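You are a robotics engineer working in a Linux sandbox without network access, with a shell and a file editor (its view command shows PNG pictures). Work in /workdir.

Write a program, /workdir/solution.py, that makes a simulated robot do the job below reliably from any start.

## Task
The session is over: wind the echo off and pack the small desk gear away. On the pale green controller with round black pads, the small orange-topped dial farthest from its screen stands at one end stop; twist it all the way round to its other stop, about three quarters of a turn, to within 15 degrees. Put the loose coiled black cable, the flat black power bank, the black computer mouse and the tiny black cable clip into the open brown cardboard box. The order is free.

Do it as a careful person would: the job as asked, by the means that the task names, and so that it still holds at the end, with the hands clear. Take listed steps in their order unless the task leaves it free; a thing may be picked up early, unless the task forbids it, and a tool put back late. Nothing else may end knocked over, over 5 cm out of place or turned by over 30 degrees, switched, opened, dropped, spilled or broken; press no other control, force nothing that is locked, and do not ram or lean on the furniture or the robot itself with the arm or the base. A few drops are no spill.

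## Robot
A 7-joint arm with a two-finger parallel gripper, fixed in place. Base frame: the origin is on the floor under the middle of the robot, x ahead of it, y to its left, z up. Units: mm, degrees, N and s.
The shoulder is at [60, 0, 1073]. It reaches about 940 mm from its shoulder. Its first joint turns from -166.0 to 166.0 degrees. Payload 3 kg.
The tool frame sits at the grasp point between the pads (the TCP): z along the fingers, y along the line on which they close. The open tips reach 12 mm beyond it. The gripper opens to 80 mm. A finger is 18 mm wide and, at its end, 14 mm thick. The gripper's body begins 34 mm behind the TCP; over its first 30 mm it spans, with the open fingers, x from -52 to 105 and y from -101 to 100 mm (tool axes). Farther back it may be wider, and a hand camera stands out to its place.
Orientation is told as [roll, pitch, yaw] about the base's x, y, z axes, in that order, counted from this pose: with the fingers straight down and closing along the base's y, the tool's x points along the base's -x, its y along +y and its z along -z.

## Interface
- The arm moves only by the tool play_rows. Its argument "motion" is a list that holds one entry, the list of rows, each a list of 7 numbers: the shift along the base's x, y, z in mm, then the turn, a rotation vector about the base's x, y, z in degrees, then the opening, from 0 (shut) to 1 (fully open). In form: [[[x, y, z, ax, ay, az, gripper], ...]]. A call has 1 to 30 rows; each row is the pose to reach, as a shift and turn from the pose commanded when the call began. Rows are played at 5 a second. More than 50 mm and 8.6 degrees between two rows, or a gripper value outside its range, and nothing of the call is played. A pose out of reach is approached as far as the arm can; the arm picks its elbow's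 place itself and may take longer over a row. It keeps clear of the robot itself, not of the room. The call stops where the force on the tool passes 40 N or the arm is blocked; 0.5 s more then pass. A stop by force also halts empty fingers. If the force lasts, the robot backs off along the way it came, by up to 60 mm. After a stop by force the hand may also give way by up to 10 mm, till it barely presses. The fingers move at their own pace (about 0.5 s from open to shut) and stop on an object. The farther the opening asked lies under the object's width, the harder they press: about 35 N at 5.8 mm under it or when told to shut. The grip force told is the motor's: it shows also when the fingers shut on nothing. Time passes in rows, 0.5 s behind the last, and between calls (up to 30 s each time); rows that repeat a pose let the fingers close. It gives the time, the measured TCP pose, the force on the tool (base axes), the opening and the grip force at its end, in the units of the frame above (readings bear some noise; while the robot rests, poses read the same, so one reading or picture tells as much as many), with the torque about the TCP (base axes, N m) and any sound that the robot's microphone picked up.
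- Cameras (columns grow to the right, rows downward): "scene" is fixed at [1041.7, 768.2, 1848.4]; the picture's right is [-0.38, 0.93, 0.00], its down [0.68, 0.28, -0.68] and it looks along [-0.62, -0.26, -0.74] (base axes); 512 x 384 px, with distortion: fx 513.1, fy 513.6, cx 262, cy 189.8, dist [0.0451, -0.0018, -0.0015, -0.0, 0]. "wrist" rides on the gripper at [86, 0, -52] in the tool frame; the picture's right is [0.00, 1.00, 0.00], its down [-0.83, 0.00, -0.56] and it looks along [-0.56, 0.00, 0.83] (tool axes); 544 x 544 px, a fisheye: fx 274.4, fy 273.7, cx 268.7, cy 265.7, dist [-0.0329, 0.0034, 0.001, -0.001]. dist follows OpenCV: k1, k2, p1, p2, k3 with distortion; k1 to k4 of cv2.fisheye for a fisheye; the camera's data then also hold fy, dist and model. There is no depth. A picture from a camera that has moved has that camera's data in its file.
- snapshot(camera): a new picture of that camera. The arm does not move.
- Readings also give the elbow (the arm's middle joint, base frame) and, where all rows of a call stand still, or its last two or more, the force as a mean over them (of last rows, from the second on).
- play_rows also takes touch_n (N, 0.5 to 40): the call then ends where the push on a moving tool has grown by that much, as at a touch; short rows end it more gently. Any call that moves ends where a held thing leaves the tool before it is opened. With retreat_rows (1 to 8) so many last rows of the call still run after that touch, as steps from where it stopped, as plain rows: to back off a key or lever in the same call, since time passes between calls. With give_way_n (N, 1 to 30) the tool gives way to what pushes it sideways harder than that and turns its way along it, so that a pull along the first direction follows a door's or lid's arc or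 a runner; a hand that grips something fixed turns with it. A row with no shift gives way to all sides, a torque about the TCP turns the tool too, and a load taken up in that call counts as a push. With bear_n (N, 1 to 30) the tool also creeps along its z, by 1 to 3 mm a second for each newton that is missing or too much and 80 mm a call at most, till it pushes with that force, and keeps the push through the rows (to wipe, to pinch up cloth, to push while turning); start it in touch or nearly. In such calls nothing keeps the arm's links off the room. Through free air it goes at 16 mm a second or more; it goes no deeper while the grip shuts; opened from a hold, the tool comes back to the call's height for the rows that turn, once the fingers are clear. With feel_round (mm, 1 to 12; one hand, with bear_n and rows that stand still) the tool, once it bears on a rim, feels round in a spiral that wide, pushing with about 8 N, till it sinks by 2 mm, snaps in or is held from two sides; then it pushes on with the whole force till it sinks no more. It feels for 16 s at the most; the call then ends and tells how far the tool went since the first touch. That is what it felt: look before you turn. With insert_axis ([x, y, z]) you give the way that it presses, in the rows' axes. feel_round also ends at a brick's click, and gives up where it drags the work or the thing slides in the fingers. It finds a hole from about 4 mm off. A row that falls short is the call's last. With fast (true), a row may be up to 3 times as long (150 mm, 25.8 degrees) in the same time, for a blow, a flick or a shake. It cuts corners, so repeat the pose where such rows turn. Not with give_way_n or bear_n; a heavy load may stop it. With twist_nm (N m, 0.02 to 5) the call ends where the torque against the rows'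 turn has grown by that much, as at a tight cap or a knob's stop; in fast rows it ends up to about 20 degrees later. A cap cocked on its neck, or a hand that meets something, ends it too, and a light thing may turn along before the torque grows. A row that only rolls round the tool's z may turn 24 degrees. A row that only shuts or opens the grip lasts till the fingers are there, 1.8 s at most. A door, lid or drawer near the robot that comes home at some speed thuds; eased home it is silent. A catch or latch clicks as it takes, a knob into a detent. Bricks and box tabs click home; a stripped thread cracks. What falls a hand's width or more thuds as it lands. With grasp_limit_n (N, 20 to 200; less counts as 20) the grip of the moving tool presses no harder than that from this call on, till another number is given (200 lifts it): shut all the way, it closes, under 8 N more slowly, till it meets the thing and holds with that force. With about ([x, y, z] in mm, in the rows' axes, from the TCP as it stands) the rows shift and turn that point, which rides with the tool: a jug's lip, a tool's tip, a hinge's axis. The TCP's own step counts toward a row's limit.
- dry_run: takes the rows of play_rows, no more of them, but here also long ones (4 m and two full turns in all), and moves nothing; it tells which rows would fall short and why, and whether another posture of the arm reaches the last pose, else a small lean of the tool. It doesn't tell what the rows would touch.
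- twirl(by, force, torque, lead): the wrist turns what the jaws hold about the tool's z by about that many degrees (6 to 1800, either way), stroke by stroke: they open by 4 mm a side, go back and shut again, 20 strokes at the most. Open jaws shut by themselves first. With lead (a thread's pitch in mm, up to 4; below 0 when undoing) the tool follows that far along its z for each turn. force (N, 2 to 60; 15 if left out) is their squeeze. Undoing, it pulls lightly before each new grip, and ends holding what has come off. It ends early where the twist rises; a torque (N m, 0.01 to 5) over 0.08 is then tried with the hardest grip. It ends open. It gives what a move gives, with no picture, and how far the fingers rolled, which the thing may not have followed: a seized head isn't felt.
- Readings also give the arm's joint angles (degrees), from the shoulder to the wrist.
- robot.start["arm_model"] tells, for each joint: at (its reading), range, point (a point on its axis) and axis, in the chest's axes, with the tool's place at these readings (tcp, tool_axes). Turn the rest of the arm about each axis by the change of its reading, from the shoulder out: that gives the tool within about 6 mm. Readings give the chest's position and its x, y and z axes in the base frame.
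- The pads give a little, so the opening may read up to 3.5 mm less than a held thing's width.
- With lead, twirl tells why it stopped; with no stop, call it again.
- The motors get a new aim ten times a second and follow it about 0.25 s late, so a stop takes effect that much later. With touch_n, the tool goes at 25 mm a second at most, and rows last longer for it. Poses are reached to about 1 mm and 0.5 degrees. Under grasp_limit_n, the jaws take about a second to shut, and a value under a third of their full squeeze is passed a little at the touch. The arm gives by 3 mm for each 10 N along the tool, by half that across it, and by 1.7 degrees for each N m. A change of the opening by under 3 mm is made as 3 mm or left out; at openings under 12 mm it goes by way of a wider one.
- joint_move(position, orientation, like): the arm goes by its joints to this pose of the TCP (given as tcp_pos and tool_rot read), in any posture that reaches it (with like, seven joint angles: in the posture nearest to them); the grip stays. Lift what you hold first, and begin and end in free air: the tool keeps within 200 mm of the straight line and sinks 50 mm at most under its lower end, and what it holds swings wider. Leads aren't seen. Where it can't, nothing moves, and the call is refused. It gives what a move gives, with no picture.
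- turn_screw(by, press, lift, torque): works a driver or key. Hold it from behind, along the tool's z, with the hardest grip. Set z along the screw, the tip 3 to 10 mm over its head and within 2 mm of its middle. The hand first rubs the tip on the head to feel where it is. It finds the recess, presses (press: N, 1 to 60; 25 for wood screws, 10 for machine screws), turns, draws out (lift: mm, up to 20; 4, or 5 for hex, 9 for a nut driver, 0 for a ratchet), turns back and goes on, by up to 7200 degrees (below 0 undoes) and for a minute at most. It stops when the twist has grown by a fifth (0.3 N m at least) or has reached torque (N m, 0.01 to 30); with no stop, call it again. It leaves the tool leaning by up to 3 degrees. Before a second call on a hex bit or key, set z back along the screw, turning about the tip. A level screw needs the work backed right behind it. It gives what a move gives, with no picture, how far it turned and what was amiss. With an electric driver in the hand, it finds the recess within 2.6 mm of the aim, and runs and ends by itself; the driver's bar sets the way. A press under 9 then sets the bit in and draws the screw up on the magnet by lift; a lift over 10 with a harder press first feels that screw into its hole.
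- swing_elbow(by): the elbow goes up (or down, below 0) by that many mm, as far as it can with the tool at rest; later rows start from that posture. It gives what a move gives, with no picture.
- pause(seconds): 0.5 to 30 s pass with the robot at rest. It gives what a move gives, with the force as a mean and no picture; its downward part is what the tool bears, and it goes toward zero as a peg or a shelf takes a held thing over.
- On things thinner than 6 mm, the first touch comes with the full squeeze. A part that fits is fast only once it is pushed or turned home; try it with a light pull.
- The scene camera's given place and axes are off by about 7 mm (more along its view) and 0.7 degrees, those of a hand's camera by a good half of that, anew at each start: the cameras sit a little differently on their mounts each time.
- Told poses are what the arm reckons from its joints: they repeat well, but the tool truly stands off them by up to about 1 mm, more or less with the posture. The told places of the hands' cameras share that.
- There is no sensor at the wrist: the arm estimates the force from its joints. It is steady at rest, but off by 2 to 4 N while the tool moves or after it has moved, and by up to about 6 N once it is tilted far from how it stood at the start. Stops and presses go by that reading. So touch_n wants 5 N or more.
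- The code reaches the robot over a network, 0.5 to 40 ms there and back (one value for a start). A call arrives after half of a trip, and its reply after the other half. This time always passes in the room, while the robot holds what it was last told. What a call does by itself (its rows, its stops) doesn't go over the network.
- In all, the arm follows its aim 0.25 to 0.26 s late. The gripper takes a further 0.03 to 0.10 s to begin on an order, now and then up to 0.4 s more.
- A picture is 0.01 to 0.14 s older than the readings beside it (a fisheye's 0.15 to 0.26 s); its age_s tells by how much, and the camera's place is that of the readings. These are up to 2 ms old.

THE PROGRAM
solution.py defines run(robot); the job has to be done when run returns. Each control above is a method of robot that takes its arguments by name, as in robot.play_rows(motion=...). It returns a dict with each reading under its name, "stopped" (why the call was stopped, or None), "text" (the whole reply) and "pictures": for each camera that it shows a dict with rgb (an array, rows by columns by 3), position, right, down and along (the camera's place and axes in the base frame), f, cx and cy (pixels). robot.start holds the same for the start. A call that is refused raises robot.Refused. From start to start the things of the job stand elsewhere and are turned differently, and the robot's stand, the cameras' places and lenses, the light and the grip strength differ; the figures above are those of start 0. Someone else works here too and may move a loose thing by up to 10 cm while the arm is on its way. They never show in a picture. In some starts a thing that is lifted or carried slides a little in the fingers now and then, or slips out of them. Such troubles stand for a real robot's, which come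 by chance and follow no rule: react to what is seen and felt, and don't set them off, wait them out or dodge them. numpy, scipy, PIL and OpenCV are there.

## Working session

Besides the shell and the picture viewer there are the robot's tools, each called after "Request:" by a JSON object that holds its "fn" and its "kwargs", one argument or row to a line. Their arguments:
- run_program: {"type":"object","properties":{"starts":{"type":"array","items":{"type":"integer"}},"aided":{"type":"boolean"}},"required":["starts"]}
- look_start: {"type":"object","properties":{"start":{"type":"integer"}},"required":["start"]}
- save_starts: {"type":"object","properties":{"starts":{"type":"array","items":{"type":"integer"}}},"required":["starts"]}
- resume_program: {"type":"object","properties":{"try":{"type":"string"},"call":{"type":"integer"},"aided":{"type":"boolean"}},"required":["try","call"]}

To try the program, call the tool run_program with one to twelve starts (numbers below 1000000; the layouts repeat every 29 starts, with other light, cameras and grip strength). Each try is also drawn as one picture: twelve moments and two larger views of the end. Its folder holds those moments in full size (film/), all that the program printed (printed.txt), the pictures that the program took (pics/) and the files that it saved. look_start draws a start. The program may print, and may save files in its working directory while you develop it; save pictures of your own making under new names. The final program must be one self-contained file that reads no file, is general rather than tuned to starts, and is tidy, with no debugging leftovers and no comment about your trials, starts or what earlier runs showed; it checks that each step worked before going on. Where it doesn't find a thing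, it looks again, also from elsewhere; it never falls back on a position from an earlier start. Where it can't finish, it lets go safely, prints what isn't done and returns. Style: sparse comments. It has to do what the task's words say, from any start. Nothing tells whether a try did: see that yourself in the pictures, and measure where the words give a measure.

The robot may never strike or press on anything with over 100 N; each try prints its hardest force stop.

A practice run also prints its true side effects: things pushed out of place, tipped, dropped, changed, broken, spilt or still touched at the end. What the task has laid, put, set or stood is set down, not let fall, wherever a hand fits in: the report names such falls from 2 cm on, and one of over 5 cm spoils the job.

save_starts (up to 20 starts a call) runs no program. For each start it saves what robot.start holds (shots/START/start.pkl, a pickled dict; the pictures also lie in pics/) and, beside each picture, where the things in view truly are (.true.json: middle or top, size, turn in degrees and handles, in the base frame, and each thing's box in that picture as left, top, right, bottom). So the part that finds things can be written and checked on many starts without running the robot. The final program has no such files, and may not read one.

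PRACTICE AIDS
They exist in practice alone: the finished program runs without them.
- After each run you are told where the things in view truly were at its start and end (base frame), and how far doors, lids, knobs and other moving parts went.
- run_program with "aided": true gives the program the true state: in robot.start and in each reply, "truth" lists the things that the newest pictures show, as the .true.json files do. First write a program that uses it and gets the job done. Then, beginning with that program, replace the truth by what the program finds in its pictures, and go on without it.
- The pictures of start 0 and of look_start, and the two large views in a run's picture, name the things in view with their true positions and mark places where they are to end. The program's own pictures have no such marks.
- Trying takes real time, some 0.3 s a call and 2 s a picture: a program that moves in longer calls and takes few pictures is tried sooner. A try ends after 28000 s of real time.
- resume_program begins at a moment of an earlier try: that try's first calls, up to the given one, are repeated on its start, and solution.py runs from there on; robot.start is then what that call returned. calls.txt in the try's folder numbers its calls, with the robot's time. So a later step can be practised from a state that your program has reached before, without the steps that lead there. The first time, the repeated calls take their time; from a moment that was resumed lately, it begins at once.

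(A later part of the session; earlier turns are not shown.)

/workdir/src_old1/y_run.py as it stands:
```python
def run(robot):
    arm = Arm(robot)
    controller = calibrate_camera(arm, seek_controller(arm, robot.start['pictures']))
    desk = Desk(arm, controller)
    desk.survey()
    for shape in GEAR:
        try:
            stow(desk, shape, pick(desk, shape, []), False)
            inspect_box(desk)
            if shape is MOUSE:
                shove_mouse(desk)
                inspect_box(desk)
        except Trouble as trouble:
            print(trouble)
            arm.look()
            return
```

```bash
cd /workdir; ls; wc -l src/*; ls runs; cat build.py; cat lg.py; cat edit.py
```

```text
build.py
dev_base.py
dev_cam.py
dev_carve.py
dev_e1.py
dev_e2.py
dev_e3.py
dev_lib.py
dev_mouse.py
dev_pack.py
dev_pack2.py
dev_shape.py
dev_sheet.py
dev_t1.py
dev_t2.py
dev_t3.py
dev_t4.py
dev_t5.py
dev_t6.py
dev_t7.py
e.py
edit.py
lg.py
o.py
pics
runs
shots
solution.py
src
src_old1
start0
v
   86 src/a_head.py
  148 src/b_hand.py
  165 src/b_view.py
   73 src/c_ctl.py
   96 src/c_dial.py
   90 src/d_shapes.py
  148 src/e_fit.py
  192 src/f_desk.py
  176 src/g_plan.py
  242 src/h_pack.py
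   54 src/y_run.py
   61 src/z_dev.py
 1531 total
003_start1
004_start9
005_start9
006_start0
006_start3
007_start11
007_start13
007_start22
007_start28
007_start4
007_start6
008_start0
008_start22
009_start0
009_start22
009_start4
010_start2
010_start5
010_start7
011_start5
012_start2
012_start7
import glob,sys
final='final' in sys.argv
out=[]
for f in sorted(glob.glob('/workdir/src/*.py')):
    if final and f.endswith('z_dev.py'): continue
    t=open(f).read()
    if final: t=''.join(l for l in t.splitlines(True) if not l.rstrip().endswith('# DEV'))
    out.append(t)
s=''.join(out).rstrip()+'\n'
compile(s,'solution.py','exec')
open('/workdir/solution.py','w').write(s)
print(len(s.splitlines()),'lines')
import sys,re
# compact log: lg.py run [from pattern] [mv]
t=open(sys.argv[1]+'/dev.txt').read().splitlines()
pat=sys.argv[2] if len(sys.argv)>2 else 'grasp'; mv='mv' in sys.argv[3:]
i=next((k for k,l in enumerate(t) if re.search(pat,l)),0); look=''
for l in t[i:]:
    if l.startswith('  look'): look=l.split()[1]; continue
    if l.startswith('  mv'):
        if not (mv or 'STOP' in l or l.rstrip().endswith("']")): continue
        l=re.sub(r'^  mv ([\d.]+) \[[^\]]*\]',r'  mv \1',l); l=re.sub(r' j7 [-\d.]+','',l)
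    else:
        l=re.sub(r' at \[[^\]]*\]','',l) if 'ERR' in l else l; l=look+' '+l; l=l.replace('true tilt','tt').replace('score ','s').replace('seen ','v').replace('power ','').replace('cable clip','clip').replace('foot ','')
    print(l.replace(', ',',')[:170])
def sub(f,a,b):
    f='/workdir/src/'+f; s=open(f).read(); assert s.count(a)==1,(f,a,s.count(a)); open(f,'w').write(s.replace(a,b))
def between(f,a,b,new):
    f='/workdir/src/'+f; s=open(f).read(); assert s.count(a)==1,(f,a,s.count(a)); i=s.index(a); j=s.index(b,i+1) if b else len(s); open(f,'w').write(s[:i]+new+s[j:])
```

```bash
cd /workdir; cat src/a_head.py src/b_hand.py src/b_view.py
```

```text
"""Winds the echo dial of the pad controller off and packs the small desk gear into the box."""
from itertools import product

import cv2
import numpy as np
from scipy import ndimage
from scipy.optimize import least_squares
from scipy.spatial import ConvexHull
from scipy.spatial.transform import Rotation

UP = np.array([0.0, 0.0, 1.0])
DESK = 740.0
SHOULDER = np.array([60.0, 0.0, 1073.0])
FINGERS_DOWN = np.diag([-1.0, 1.0, -1.0])
CAMERA_AT = np.array([86.0, 0.0, -52.0])

# The controller in its own frame: x along its rows, y toward the dials.
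PADS = np.array([(x + 50.0 * k, y) for x, y in ((-111.8, -58.4), (-86.8, -12.4), (-111.8, 33.6)) for k in range(5)])
DIALS = np.array([(28.1 + 31.0 * k, 89.6) for k in range(4)])
SCREEN = np.array([-60.0, 88.0])
PAD_Z, PAD_RADIUS = DESK + 22.5, 20.0
DIAL_Z, DIAL_RADIUS = DESK + 36.0, 5.8


class Trouble(Exception):
    """A step that could not be done."""


def wrap(angle, period=360.0):
    return (angle + period / 2) % period - period / 2


def unit(angle):
    a = np.radians(angle)
    return np.stack([np.cos(a), np.sin(a)], -1)


def bearing(v):
    return np.degrees(np.arctan2(v[..., 1], v[..., 0]))


def turn(axis, angle):
    return Rotation.from_euler(axis, angle, degrees=True).as_matrix()


def spin(rotvec):
    return Rotation.from_rotvec(rotvec, degrees=True).as_matrix()


def at_height(xy, z):
    xy = np.asarray(xy, float)[..., :2]
    return np.concatenate([xy, np.broadcast_to(z, xy.shape[:-1])[..., None]], -1)


class Pose:
    def __init__(self, p, R):
        self.p, self.R = np.array(p, float), np.array(R, float)

    @staticmethod
    def flat(xy, yaw, z=DESK):
        return Pose([xy[0], xy[1], z], turn('z', yaw))

    def __call__(self, points):
        return np.asarray(points, float) @ self.R.T + self.p

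    def __matmul__(self, other):
        return Pose(self(other.p), self.R @ other.R)

    def inverse(self):
        return Pose(-self.p @ self.R, self.R.T)

    def moved(self, shift):
        return Pose(self.p + shift, self.R)

    def lifted_to(self, z):
        return Pose([self.p[0], self.p[1], z], self.R)

    @property
    def yaw(self):
        return bearing(self.R[:, 1]) - 90.0

    @property
    def tilt(self):
        return np.degrees(np.arccos(min(1.0, abs(self.R[2, 2]))))


# ---------------------------------------------------------------- the arm

TIP, PALM = 12.7, 33.5
TRAVEL_Z = DESK + 125.0


def hand_blocks(opening):
    """Convex pieces of the two fingers, in the tool frame."""
    levels = [(TIP, 0.0, 14.5, 9.0), (-7.0, 0.0, 16.0, 9.0), (-22.5, 8.0, 26.5, 10.5), (-PALM, 0.0, 26.5, 10.5)]
    return [np.array([(x * w, side * (opening / 2 + y), z) for z, y0, y1, w in pair for y in (y0, y1) for x in (-1, 1)])
            for side in (-1, 1) for pair in zip(levels, levels[1:])]


def sheet(xs, ys, z, spacing=7.0):
    xs, ys = (np.linspace(a, b, int(np.ceil((b - a) / spacing)) + 1) for a, b in (xs, ys))
    return np.array([(x, y, z) for x in xs for y in ys])


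def finger_points(opening):
    levels = [(TIP, 0.0, 14.5), (3.0, 0.0, 15.0), (-7.0, 0.0, 16.0), (-12.0, 5.0, 19.5), (-17.0, 9.0, 23.0), (-22.5, 12.0, 26.5)]
    half = np.vstack([sheet((-9.5, 9.5), (opening / 2 + y0, opening / 2 + y1), z) for z, y0, y1 in levels])
    return np.vstack([half, half * [1, -1, 1]])


BODY_POINTS = np.vstack([
    sheet((-24, 24), (-101, 101), -PALM), sheet((-32, 32), (-103, 103), -55.0, 12.0),
    sheet((62, 105), (-22, 22), -PALM), sheet((24, 62), (-15, 15), -48.0), sheet((-52, -24), (-20, 20), -36.0),
    sheet((-55, 55), (-60, 60), -95.0, 14.0)])


def hand_pose(p, yaw, pitch=0.0, roll=0.0):
    return Pose(p, Rotation.from_euler('xyz', [roll, pitch, yaw], degrees=True).as_matrix() @ FINGERS_DOWN)


def stretch(p, fingers):
    """How far the wrist has to be from the shoulder; the arm manages about 715 mm."""
    d = p - 207.0 * fingers - SHOULDER
    along = (d * fingers).sum(-1)
    return np.hypot(np.sqrt(np.maximum((d * d).sum(-1) - along ** 2, 0)) - 88.0, along)


def wrist_points(pose):
    """The underside of the arm's wrist, which hangs low behind a leaning hand."""
    fingers = pose.R[:, 2]
    back = pose.p - 207.0 * fingers
    inward = SHOULDER - back - (SHOULDER - back) @ fingers * fingers
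    centres = np.array([back + 70 * fingers, back, back + 88 * inward / np.linalg.norm(inward)])
    dome = np.vstack([at_height(r * unit(np.arange(0, 360, 15)), -np.sqrt(62 ** 2 - r * r)) for r in (0, 12, 24, 36, 48, 58)])
    return (centres[:, None] + dome).reshape(-1, 3)


def twist(p, yaw):
    """The turn of the last joint from the middle of its range; it manages about 160 degrees either way."""
    return wrap(yaw - bearing(p - SHOULDER) - 45.0)


def within_reach(pose):
    """The pose, drawn toward the robot as far as it has to be."""
    inward = -at_height(unit(bearing(pose.p - SHOULDER)), 0.0)
    while stretch(pose.p, pose.R[:, 2]) > 705 and np.linalg.norm((pose.p - SHOULDER)[:2]) > 400:
        pose = pose.moved(5 * inward)
    return pose


def camera_over(xy, yaw, z):
    """The upright hand pose that puts the camera over xy."""
    p = at_height(np.asarray(xy)[:2] + CAMERA_AT[0] * unit(yaw), z)
    now = twist(p, yaw)
    return within_reach(hand_pose(p, yaw + np.clip(now, -150, 150) - now))


def pose_terms(pose):
    """Position, lean and yaw, the yaw unwrapped so that the last joint stays in its range."""
    axis = np.cross(-UP, pose.R[:, 2])
    lean = axis / (np.linalg.norm(axis) + 1e-12) * pose.tilt
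    yaw = Pose(pose.p, spin(-lean) @ pose.R).yaw
    return np.r_[pose.p, lean[:2], bearing(pose.p - SHOULDER) + 45.0 + twist(pose.p, yaw)]


def path(start, goal, step, turn_step):
    a, b = pose_terms(start), pose_terms(goal)
    ends = [(bearing(q[:2] - SHOULDER[:2]), np.linalg.norm(q[:2] - SHOULDER[:2])) for q in (a, b)]
    swing = abs(ends[1][0] - ends[0][0])
    length = np.linalg.norm(b[:3] - a[:3]) * (1 + swing / 400 if swing > 40 else 1)
    n = int(np.ceil(max(length / step, np.linalg.norm(b[3:] - a[3:]) / turn_step, 1)))
    poses = []
    for share in np.arange(1, n + 1) / n:
        q = a + share * (b - a)
        if swing > 40:
            azimuth, radius = np.array(ends[0]) + share * (np.array(ends[1]) - ends[0])
            q[:2] = SHOULDER[:2] + radius * unit(azimuth)
        poses.append(Pose(q[:3], spin([q[3], q[4], 0.0]) @ turn('z', q[5]) @ FINGERS_DOWN))
    return poses


class Arm:
    def __init__(self, robot):
        self.robot, self.mount = robot, np.zeros(6)
        self.note(robot.start)
        self.aim, self.opening = self.tool, 80.0

    def note(self, reply):
        roll, pitch, yaw = reply['tool_rot']
        self.tool = hand_pose(reply['tcp_pos'], yaw, pitch, roll)
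        self.width, self.stopped = reply['width'], reply['stopped']
        self.force = np.array(reply.get('mean force', reply['ft_force']))
        self.reply = reply  # DEV

    def play(self, poses, **options):
        """Plays the poses as rows; False where the arm was stopped or fell short."""
        for first in range(0, len(poses), 20):
            chunk = poses[first:first + 20]
            rows = [[*(pose.p - self.aim.p), *Rotation.from_matrix(pose.R @ self.aim.R.T).as_rotvec(degrees=True),
                     self.opening / 80.0] for pose in chunk]
            self.note(self.robot.play_rows(motion=[np.array(rows).tolist()], **options))
            self.aim = chunk[-1]
            dev_move(self, options)  # DEV
            if self.stopped:
                self.aim = self.tool
                return False
        return np.linalg.norm(self.tool.p - self.aim.p) < 6.0

    def move(self, goal, step=40.0, turn_step=8.0, rest=0, **options):
        return self.play(path(self.aim, goal, step, turn_step) + [goal] * rest, **options)

    def travel(self, goal, step=40.0, rest=2):
        """Up, across and down, clear of all that stands on the desk."""
        level = max(min(self.aim.p[2], goal.p[2]), TRAVEL_Z - 20 + 0.5 * max(self.aim.tilt, goal.tilt))
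        stops = [self.aim] + [pose.lifted_to(level) for pose in (self.aim, goal) if pose.p[2] < level - 1] + [goal]
        return self.play([pose for a, b in zip(stops, stops[1:]) for pose in path(a, b, step, 8.0)] + [goal] * rest)

    def set_fingers(self, opening, force=200):
        self.opening = float(np.clip(opening, 0, 80))
        self.play([self.aim] * (7 if self.opening == 0 else 3), grasp_limit_n=force)

    def look(self, camera='wrist'):
        reply = self.robot.snapshot(camera=camera)
        dev_look(self, reply)  # DEV
        picture = reply['pictures'][camera]
        return View(picture, self.mount, self.tool, self.width) if camera == 'wrist' else View(picture)

    def look_from(self, pose):
        for _ in range(2):
            if self.travel(pose):
                break
        return self.look()


# ---------------------------------------------------------------- pictures

class View:
    """A picture with its camera; mount corrects the told place and axes."""

    def __init__(self, picture, mount=None, tool=None, opening=80.0):
        self.rgb = picture['rgb'].astype(np.float32)
        self.fisheye = picture['model'] == 'fisheye'
        self.focal = np.array([picture['f'], picture['fy']])
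        self.centre = np.array([picture['cx'], picture['cy']])
        self.dist = np.array(picture['dist'], float)
        u, _, vt = np.linalg.svd(np.array([picture[k] for k in ('right', 'down', 'along')], float).T)
        self.told = Pose(picture['position'], u @ vt)
        self.tool, self.opening = tool, opening
        self.remount(np.zeros(6) if mount is None else mount)
        logs = np.log(cv2.GaussianBlur(self.rgb, (0, 0), 0.7) + 6.0)
        self.light = logs.mean(-1)
        self.warm = cv2.GaussianBlur(logs[..., 0] - logs[..., 2], (0, 0), 0.6)
        self.cool = -self.warm
        # Pale desk and brown card are alike in tone; black plastic is far lower.
        self.tone = logs[..., 0] + 0.5 * np.clip(self.warm - 0.15, 0, 1)
        self.rough = ndimage.gaussian_gradient_magnitude(self.light, 0.8)
        self.valid = self._clear_of_hand()

    def remount(self, mount):
        self.camera = self.told @ Pose(mount[:3], spin(mount[3:]))
        self.eye = self.camera.p

    def pixels(self, points):
        x, y, z = np.moveaxis((points - self.eye) @ self.camera.R, -1, 0)
        d = self.dist
        if self.fisheye:
            r = np.hypot(x, y) + 1e-9
            t = np.minimum(np.arctan2(r, z), 1.6)
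            s = t * t
            k = t * (1 + s * (d[0] + s * (d[1] + s * (d[2] + s * d[3])))) / r
            u, v = x * k, y * k
        else:
            z = np.maximum(z, 1.0)
            x, y = x / z, y / z
            s = np.minimum(x * x + y * y, 1.5)
            k = 1 + s * (d[0] + s * (d[1] + s * d[4]))
            u = x * k + 2 * d[2] * x * y + d[3] * (s + 2 * x * x)
            v = y * k + d[2] * (s + 2 * y * y) + 2 * d[3] * x * y
        return np.stack([u, v], -1) * self.focal + self.centre

    def cast(self, points, z):
        """Where the lines of sight through these points meet the level z."""
        ray = points - self.eye
        return self.eye + ray * ((z - self.eye[2]) / np.minimum(ray[..., 2:], -1.0))

    def sample(self, points, *layers):
        uv = self.pixels(points).astype(np.float32)
        flat = uv.reshape(-1, uv.shape[-2], 2) if uv.ndim > 1 else uv.reshape(1, 1, 2)
        out = [cv2.remap(getattr(self, name), flat, None, cv2.INTER_LINEAR).reshape(uv.shape[:-1]) for name in layers]
        return out if len(out) > 1 else out[0]

    def _clear_of_hand(self):
        h, w = self.light.shape
        mask = np.zeros((h, w), np.uint8)
        mask[2:-2, 2:-2] = 1
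        if self.fisheye:
            rows, cols = np.mgrid[:h, :w]
            mask[np.hypot(cols - self.centre[0], rows - self.centre[1]) > 0.985 * self.focal[0]] = 0
        if self.fisheye and self.tool is not None:
            hand = np.zeros((h, w), np.uint8)
            for block in hand_blocks(self.opening):
                uv = self.pixels(self.tool(block)).astype(np.float32)
                cv2.fillConvexPoly(hand, np.round(cv2.convexHull(uv)).astype(np.int32), 1)
            edge = self.pixels(self.tool([(22.0, y, -33.0) for y in np.linspace(-160, 160, 33)]))
            cv2.fillPoly(hand, [np.round(np.vstack([edge, [(w, h), (0, h)]])).astype(np.int32)], 1)
            mask[cv2.dilate(hand, np.ones((9, 9), np.uint8)) > 0] = 0
        return mask.astype(np.float32)


class Grid:
    """A level patch of the room, as an array."""

    def __init__(self, centre, half, step):
        self.step = step
        half = np.broadcast_to(half, 2)
        self.origin = np.asarray(centre, float)[:2] - half
        nx, ny = (2 * half / step).astype(int) + 1
        self.shape = (ny, nx)
        self.xy = self.origin + step * np.stack(np.meshgrid(np.arange(nx), np.arange(ny)), -1)

    def index(self, points):
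        return (np.asarray(points)[..., :2] - self.origin) / self.step

    def read(self, layer, points):
        i = np.rint(self.index(points)).astype(int)
        return layer[np.clip(i[..., 1], 0, self.shape[0] - 1), np.clip(i[..., 0], 0, self.shape[1] - 1)]

    def fill(self, *point_sets):
        mask = np.zeros(self.shape, np.uint8)
        for points in point_sets:
            hull = cv2.convexHull(self.index(points).astype(np.float32))
            cv2.fillConvexPoly(mask, np.round(hull * 16).astype(np.int32), 1, shift=4)
        return mask > 0

    def grow(self, layer, radius):
        return cv2.dilate(layer.astype(np.float32), disc(radius / self.step)).astype(layer.dtype)

    def build(self, heights, parts):
        """Raises the heights to the tops of these convex parts."""
        for part in parts:
            mask = self.fill(part)
            planes = ConvexHull(part).equations
            planes = planes[planes[:, 2] > 0.05]
            top = (-(self.xy[mask] @ planes[:, :2].T + planes[:, 3]) / planes[:, 2]).min(1)
            heights[mask] = np.maximum(heights[mask], np.clip(top, part[:, 2].mean(), part[:, 2].max()))


def disc(radius):
    n = int(np.ceil(radius))
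    return (np.hypot(*np.mgrid[-n:n + 1, -n:n + 1]) <= radius + 0.01).astype(np.uint8)


def peaks(score, radius, floor, most):
    rows, cols = np.nonzero((score >= cv2.dilate(score, disc(radius))) & (score > floor))
    order = np.argsort(-score[rows, cols])[:most]
    return rows[order], cols[order]


def find_edges(view, points, normals, reach, layer, sign=1.0):
    """For each point, how far along its normal the layer steps up, and by how much."""
    pixel = np.median(np.linalg.norm(points - view.eye, axis=1)) / view.focal[0]
    step = pixel / 2
    n = int(reach / step) + 5
    offsets = np.arange(-n, n + 1) * step
    along = np.cross(normals, UP)
    lines = points[:, None] + offsets[:, None] * normals[:, None]
    profile, valid = view.sample(np.stack([lines + k * pixel * along[:, None] for k in (-1, 0, 1)]), layer, 'valid')
    profile, valid = sign * profile.mean(0), valid.min(0) > 0.99
    slope, plain = (ndimage.gaussian_filter1d(p, 1.6, axis=1, order=1, mode='nearest') for p in (profile, np.exp(profile)))
    slope[~ndimage.minimum_filter1d(valid, 9, axis=1)] = 0
    k = np.arange(len(points))
    i = 3 + np.argmax((slope * np.exp(-0.5 * (offsets / reach) ** 2))[:, 3:-3], axis=1)
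    height = np.maximum(slope[k, i], 0) * 7
    # The logarithm picks the edge; the plain brightness places it without bias.
    i = i - 1 + np.argmax(plain[k[:, None], i[:, None] + np.arange(-1, 3)], axis=1)
    a, b, c = plain[k, i - 1], plain[k, i], plain[k, i + 1]
    shift = np.clip(0.5 * (a - c) / np.minimum(a - 2 * b + c, -1e-9), -1, 1)
    return offsets[i] + shift * step, height, valid[:, n - 4:n + 5].all(1)


def find_circle(view, centre, radius, reach, layer, sign):
    """The middle of a level disc near centre, or None."""
    centre = np.array(centre, float)
    normals = at_height(unit(np.arange(0, 360, 9.0)), 0.0)
    design = np.c_[normals[:, :2], np.ones(len(normals))]
    for span in (reach, reach / 2, reach / 3):
        offset, height, seen = find_edges(view, centre + radius * normals, normals, span, layer, sign)
        if seen.mean() < 0.95 or np.median(height) < 0.08:
            return None
        weight = np.ones(len(normals))
        for _ in range(5):
            x = np.linalg.lstsq(design * weight[:, None], offset * weight, rcond=None)[0]
            miss = design @ x - offset
            weight = 1 / np.hypot(1, miss / (0.03 * radius + 0.1))
        centre[:2] += x[:2]
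    good = np.median(abs(miss)) < 0.04 * radius + 0.15 and abs(x[2]) < 0.1 * radius + 1
    return centre if good else None
```

```bash
cd /workdir; cat src/h_pack.py src/y_run.py src/z_dev.py
```

```text
# ---------------------------------------------------------------- packing

CARRY_Z = DESK + 112.0
IN_HAND = {MOUSE: (6, 0.3, 4, 0.6, 10, 0.1), BANK: (10, 0.5, 5, 2, 10, 0.3), CABLE: (4, 2, 3, 6, 8, 8)}


def rise(arm):
    arm.move(arm.aim.lifted_to(max(arm.aim.p[2], TRAVEL_Z)), 15.0)


def let_go(arm):
    arm.set_fingers(arm.width + 8)
    rise(arm)


def still_there(desk, shape):
    pose, fit = desk.poses[shape], desk.follow(desk.arm.look(), shape)
    return fit.rating > FAINT and shifted(shape, pose, fit.pose) < 7


def look_at(desk, shape, pose):
    desk.arm.opening = 80.0
    if not desk.update(desk.arm.look_from(pose), shape):
        desk.lose(shape, desk.poses[shape].p)
        raise Trouble(f'the {shape.name} is not where it was')


def drag(desk, shape):
    """Draws a hemmed-in thing into the open with the fingertips on its top."""
    arm, place = desk.arm, desk.poses[shape].p
    azimuth = bearing(place - SHOULDER)
    look_at(desk, shape, camera_over(place[:2] - 30 * unit(azimuth + 90), azimuth + 90, DESK + 170))
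    hands = plan_drag(desk, shape) if desk.poses[shape](shape.hull)[:, 2].min() < DESK + 2 else None
    dev_print('drag', shape.name, hands and (np.round(hands[0].p, 1), np.round(hands[1].p - hands[0].p), round(hands[0].tilt)))  # DEV
    if hands is None:
        raise Trouble(f'there is no room to grasp the {shape.name}')
    start, finish = hands
    arm.opening = 4.0
    arm.travel(start.lifted_to(CARRY_Z))
    if arm.move(start.moved(10 * UP), 5.0, touch_n=7) and not arm.move(start.moved(-6 * UP), 2.0, touch_n=5):
        arm.move(finish.lifted_to(arm.aim.p[2]), 4.0, bear_n=7)
        arm.aim = arm.tool
        desk.poses[shape] = desk.poses[shape].moved(0.8 * (finish.p - start.p))
    rise(arm)


def pick(desk, shape, failed):
    """Takes the thing up; gives its pose in the hand."""
    arm, earlier, misses = desk.arm, None, 0
    for _ in range(10):
        grasp = plan_grasp(desk, shape, failed, earlier)
        if grasp is None:
            drag(desk, shape)
            earlier = None
            continue
        dev_print('grasp', shape.name, np.round(grasp.hand.p, 1), round(grasp.hand.yaw), round(grasp.hand.tilt), grasp.opening, round(grasp.cost, 1))  # DEV
        pose = desk.poses[shape]
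        above = grasp.hand.lifted_to(max(pose(shape.hull)[:, 2].max() + TIP + 18, grasp.hand.p[2]))
        if earlier is None or apart(grasp.hand, earlier) > 25:
            earlier = grasp.hand
            look_at(desk, shape, above.lifted_to(max(above.p[2] + 30, TRAVEL_Z)))
            continue
        earlier, arm.opening = None, grasp.opening
        arm.move(above.lifted_to(arm.aim.p[2]), rest=1)
        free = arm.move(above, 5.0, rest=2, touch_n=8)
        if free and not still_there(desk, shape):
            rise(arm)
            continue
        if free and arm.move(grasp.hand, 5.0, rest=1, touch_n=8):
            arm.set_fingers(0)
            if arm.width > 3 and abs(arm.width - grasp.width) < 5 + grasp.width / 8:
                held = arm.tool.inverse() @ pose
                arm.move(arm.aim.lifted_to(carry_height(shape, arm.aim, held)), 12.0, rest=2)
                return held
            arm.aim = arm.tool
            arm.set_fingers(grasp.opening)
        failed.append(grasp.hand)
        rise(arm)
        misses += 1
        if misses == 2:
            break
    raise Trouble(f'the {shape.name} could not be grasped')


def carry_height(shape, hand, held):
    return max(CARRY_Z, RIM + 20 + hand.p[2] - (hand @ held)(shape.hull)[:, 2].min())


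def check_grip(desk, shape):
    if desk.arm.width < 3:
        desk.lose(shape, desk.arm.tool.p)
        raise Trouble(f'the {shape.name} slipped out of the fingers')


def see_held(desk, view, shape, held):
    """The thing's pose in the hand, where it may have slid."""
    check_grip(desk, shape)
    tool, hide = desk.arm.tool, desk.hider(shape)
    if shape in IN_HAND:
        fit = fit_shape([view], shape, tool @ held, IN_HAND[shape], tool.R, (12, 8, 5, 4, 3, 3), hide)
        if fit.rating < CLEAR:
            slides = [Pose((x, 0, z), turn('y', a)) for x, z, a in product((0, -10, 10), (0, 6), (0, -15, 15))]
            other = best_fit(fit_shape([view], shape, tool @ slide @ held, IN_HAND[shape], tool.R, (20, 12, 7, 4, 3, 3), hide)
                             for slide in slides)
            fit = other if other.rating > fit.rating + 0.1 else fit
        dev_err('held', shape, fit)  # DEV
        if fit.rating > FAINT:
            held = tool.inverse() @ fit.pose
    desk.poses[shape] = tool @ held
    dev_print('   in hand', np.round(held(shape.middle), 1))  # DEV
    return held


def box_in_place(desk, view):
    box = desk.poses[BOX]
    fit = fit_shape([view], BOX, box, hide=desk.hider(BOX))
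    dev_err('place', BOX, fit)  # DEV
    return fit.rating > FAINT and shifted(BOX, fit.pose, box) < 8


def release(desk, shape, held, fall):
    """Lets go of the held thing, which settles this far."""
    pose = desk.arm.tool @ held
    let_go(desk.arm)
    desk.poses[shape] = shape.levelled(pose).moved(-fall * UP)


def stow(desk, shape, held, anyhow):
    """Sets the held thing down in the box; anyhow lets it lie on top of the others if need be."""
    arm, over, doubts, bumps = desk.arm, None, 0, 0
    for _ in range(9):
        view = arm.look()
        held = see_held(desk, view, shape, held)
        if over is not None and doubts < 2 and not box_in_place(desk, view):
            doubts += 1 if shifted(BOX, desk.poses[BOX], inspect_box(desk)) > 4 else 2
        spot = plan_spot(desk, shape, held, False) or (anyhow and plan_spot(desk, shape, held, True))
        if not spot:
            raise Trouble(f'there is no room for the {shape.name} in the box')
        dev_print('spot', shape.name, np.round(spot.hand.p, 1), round(spot.hand.yaw), round(spot.hand.tilt), round(spot.fall, 1), round(spot.risk), np.round(spot.dev, 1))  # DEV
        over = spot.entry.lifted_to(carry_height(shape, spot.entry, held))
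        there = apart(arm.aim, over) < 15
        dev_drop(arm, shape, over)  # DEV
        if not arm.move(over, 25.0, 6.0, rest=2) or not there:
            continue
        if arm.move(spot.entry, 5.0, rest=1, touch_n=7):
            arm.move(spot.hand.lifted_to(spot.entry.p[2]), 2.0, touch_n=6)
            arm.move(arm.aim.lifted_to(spot.hand.p[2]), 2.5, rest=1, touch_n=7)
        check_grip(desk, shape)
        fall = spot.fall + arm.tool.p[2] - spot.hand.p[2]
        dev_print('   down, fall', round(fall, 1))  # DEV
        if fall < MOST_FALL[anyhow] + 3 and (arm.tool @ held)(shape.hull)[:, 2].min() < RIM - 8:
            release(desk, shape, held, fall)
            desk.unseen.add(shape)
            return
        arm.move(over, 12.0, rest=2)
        bumps += 1
        if bumps == 2:
            break
        inspect_box(desk)
    raise Trouble(f'the {shape.name} could not be set down in the box')


def set_aside(desk, shape):
    """Lays the held thing on bare desk."""
    arm = desk.arm
    held = arm.tool.inverse() @ desk.poses[shape]
    hand = plan_aside(desk, shape, held) or arm.aim.lifted_to(DESK + TIP + 3)
    dev_print('aside', shape.name, np.round(hand.p, 1), round(hand.yaw), round(hand.tilt))  # DEV
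    arm.move(hand.lifted_to(max(carry_height(shape, hand, held), arm.aim.p[2])), 25.0, 6.0)
    arm.move(hand, 4.0, rest=1, touch_n=7)
    check_grip(desk, shape)
    release(desk, shape, held, shape.levelled(arm.tool @ held)(shape.hull)[:, 2].min() - DESK)


def lookouts(arm, place):
    """Hand poses that look down on a place from its four sides, the handiest first."""
    yaws = sorted(place.yaw + np.arange(4) * 90, key=lambda yaw: abs(wrap(yaw - arm.aim.yaw)) + 2 * max(abs(twist(place.p, yaw)) - 110, 0))
    return [camera_over(place.p[:2] - 40 * unit(yaw), yaw, DESK + 170) for yaw in yaws]


def inspect_box(desk):
    """Looks into the box and corrects where it and its contents are; gives the box's pose."""
    view = desk.arm.look_from(lookouts(desk.arm, desk.poses[BOX])[0])
    if not desk.update(view, BOX):
        view = desk.find_box()
    for shape in filter(desk.inside, GEAR):
        fit = desk.follow(view, shape)
        if fit.rating > LIKELY:
            desk.poses[shape] = fit.pose
        if fit.rating > 0.6:
            desk.unseen.discard(shape)
    return desk.poses[BOX]


def recover(desk, shape):
    """Looks for a thing round the place where it was lost, then all over the desk."""
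    arm, place, fit = desk.arm, desk.lost_at.get(shape), best_fit([])
    arm.opening = 80.0
    if place is not None:
        poses = lookouts(arm, Pose.flat(place, desk.poses[BOX].yaw))
        views = [arm.look_from(pose) for pose in sorted(poses, key=lambda pose: twist(pose.p, pose.yaw))]
        fit = desk.search(views, shape, place, 200.0, shape.rests)
        if fit.rating < CLEAR:
            fit = best_fit([fit, desk.search_fallen(views, shape, place, 130.0)])
    if fit.rating < CLEAR:
        desk.survey([shape], 1 if fit.rating > LIKELY else 3)
    if shape not in desk.poses and fit.rating > FAINT:
        desk.poses[shape] = fit.pose
    if shape not in desk.poses:
        raise Trouble(f'the {shape.name} was not found')
    if desk.inside(shape):
        inspect_box(desk)


def shove_mouse(desk):
    """Pushes the mouse flat against the nearer end wall with the spread fingertips; False where it lies there already."""
    arm, box = desk.arm, Pose.flat(desk.poses[BOX].p, desk.poses[BOX].yaw, 0.0)
    mouse, spread = box.inverse() @ desk.poses[MOUSE], 40.0
    yaw, end = min(END_YAWS, key=lambda e: abs(wrap(mouse.yaw - e[0])) + 500 * (e[1] * mouse(MOUSE.middle)[0] < 0))
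    goal = MOUSE.turned(mouse, turn('z', yaw - mouse.yaw))
    goal = goal.moved([end * (BOX_INNER[0] - (end * goal(MOUSE.hull)[:, 0]).max()), 0, 0])
    behind = (end * mouse(MOUSE.hull)[:, 0]).min()
    if behind > (end * goal(MOUSE.hull)[:, 0]).min() - 4:
        return False
    # The fingers' row lies along the mouse's free flank.
    row = yaw - 180 * (abs(yaw) > 90)
    fence = Pose.flat((0, 0), -row, 0.0)(goal(MOUSE.hull))
    flank = (end * fence[abs(abs(fence[:, 1]) - spread / 2 - 7) < 12, 0]).min()
    z = max(RIM, mouse(MOUSE.hull)[:, 2].max()) - PALM + 3
    flip = min((0, 180), key=lambda flip: abs(twist(box.p, box.yaw + row + flip)))
    start, finish = (box @ hand_pose((end * x, 0, z), row + flip) for x in (behind - 19, (flank - 9) / np.cos(np.radians(row))))
    if collides(desk.grid, desk.relief(), start, spread):
        return False
    arm.opening = spread
    if arm.travel(start.lifted_to(CARRY_Z)) and arm.move(start, 5.0, rest=1, touch_n=7):
        arm.move(finish, 4.0, rest=2, touch_n=8)
        desk.poses[MOUSE] = box @ goal.moved([-end * max(np.linalg.norm(finish.p - arm.tool.p) - 2, 0), 0, 0])
        arm.move(arm.aim.moved(-5 * end * box.R[:, 0]), 5.0)
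    rise(arm)
    return True


def pack_one(desk, shape, failed, anyhow):
    arm = desk.arm
    if shape not in desk.poses:
        recover(desk, shape)
    if not desk.stowed(shape):
        held = pick(desk, shape, failed)
        try:
            stow(desk, shape, held, anyhow)
        except Trouble:
            if shape in desk.poses:
                set_aside(desk, shape)
            raise
        arm.opening = 80.0
        inspect_box(desk)
    for _ in range(2):
        if shape is MOUSE and desk.stowed(MOUSE) and not desk.inside(BANK) and shove_mouse(desk):
            arm.opening = 80.0
            inspect_box(desk)


def pack(desk, problems):
    """Packs the gear in the order in which it fits, with several tries for each thing."""
    desk.survey((MOUSE, BANK, CABLE, CLIP))
    failed, tries = {shape: [] for shape in GEAR}, dict.fromkeys(GEAR, 0)
    while True:
        left = [shape for shape in GEAR if not desk.stowed(shape) and tries[shape] < 5]
        if left:
            shape = left[0]
            tries[shape] += 1
            try:
                pack_one(desk, shape, failed[shape], tries[shape] > 1)
            except Trouble as trouble:
                dev_print('TROUBLE', trouble)  # DEV
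                problems[shape] = trouble
        elif desk.unseen:
            # What could not be made out in the box must at least be gone from the desk.
            desk.survey(desk.unseen, 1)
            desk.unseen.clear()
        else:
            return


def run(robot):
    arm, problems = Arm(robot), {}
    controller = calibrate_camera(arm, seek_controller(arm, robot.start['pictures']))
    if not DEV_DROP: wind_dial(arm, controller)  # DEV
    desk = Desk(arm, controller)
    pack(desk, problems)
    for shape in GEAR:
        if not desk.stowed(shape):
            print('Not done:', problems.get(shape, shape.name))
    dev_end(arm)  # DEV


DEV = {'log': [], 'truth': {}, 'views': []}
DEV_NAMES = {'mouse': 'computer mouse', 'power bank': 'power bank', 'cable clip': 'cable clip', 'cable': 'coiled cable', 'box': 'tape box'}


def dev_print(*a):
    DEV['log'].append(' '.join(str(x) for x in a))
    open('dev.txt', 'a').write(DEV['log'][-1] + '\n')


def dev_move(arm, options):
    r = arm.reply
    DEV['t'] = r['time']
    extra = [l for l in r['text'].split('\n') if 'sound' in l or 'hear' in l or 'short' in l]
    dev_print('  mv', r['time'], np.round(arm.aim.p, 1).tolist(), r['tcp_pos'], r['tool_rot'], 'w', r['width'], r['grasp_force'], 'F', r['ft_force'], 'j7', r['joint angles'][6], options or '', ('STOP ' + str(r['stopped'])) if r['stopped'] else '', extra or '')


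def dev_look(arm, reply):
    DEV['truth'] = {t['name']: t for t in reply.get('truth', [])}
    DEV['n'] = DEV.get('n', 0) + 1
    dev_print('  look', DEV['n'], 'w', arm.width)
    import pickle
    pickle.dump((reply['pictures'], arm.mount, (arm.tool.p, arm.tool.R), arm.width, DEV['truth']), open(f"view{DEV['n']:03d}.pkl", 'wb'))


def dev_err(tag, shape, fit):
    if fit is None or fit.pose is None:
        return dev_print(tag, shape.name, 'None')
    t = DEV['truth'].get(DEV_NAMES[shape.name])
    pose = fit.pose
    c = pose([0, 0, {'mouse': 21.5, 'power bank': 13, 'cable clip': 11.5, 'cable': 7, 'box': 31}[shape.name]])
    out = f'{tag} {shape.name} at {np.round(c, 1).tolist()} yaw {pose.yaw:.1f} tilt {np.degrees(np.arccos(np.clip(pose.R[2, 2], -1, 1))):.1f} score {fit.score:.2f} seen {fit.seen:.2f}'
    if t:
        out += f" ERR {np.round(c - t['centre'], 1).tolist()} {wrap(pose.yaw - t['yaw'], shape.period):.1f} true tilt {t['tilt']} foot {t['foot_top_z']}"
    dev_print(out)


DEV_DROP = 'mouse,cable,power bank,cable clip'


def dev_drop(arm, shape, over):
    if shape.name not in DEV_DROP.split(',') or shape.name in DEV.setdefault('dropped', []):
        return
    DEV['dropped'].append(shape.name)
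    rng = np.random.default_rng(int(abs(arm.tool.p[0]) * 1000))
    rows = path(arm.aim, over, 12.0, 3.0)
    dist = np.array([np.linalg.norm(r.p - over.p) for r in rows])
    k = max(1, int(np.argmin(abs(dist - rng.uniform(0, 85)))))
    arm.play(rows[:k + 1])
    arm.set_fingers(arm.width + 14)
    arm.set_fingers(0)
    dev_print('DROP', shape.name, round(dist[k]))


def dev_end(arm):
    arm.look('scene')
    T = DEV['truth']
    arm.look()
    T = {**T, **DEV['truth']}
    if 'tape box' in T:
        box = Pose.flat(T['tape box']['centre'], T['tape box']['yaw'], 0.0).inverse()
        dev_print('END', *[f"| {k} {np.round(box(T[v]['centre'])).tolist()} tt{T[v]['tilt']} top {T[v]['foot_top_z'][1]}" for k, v in DEV_NAMES.items() if v in T and k != 'box'])
```

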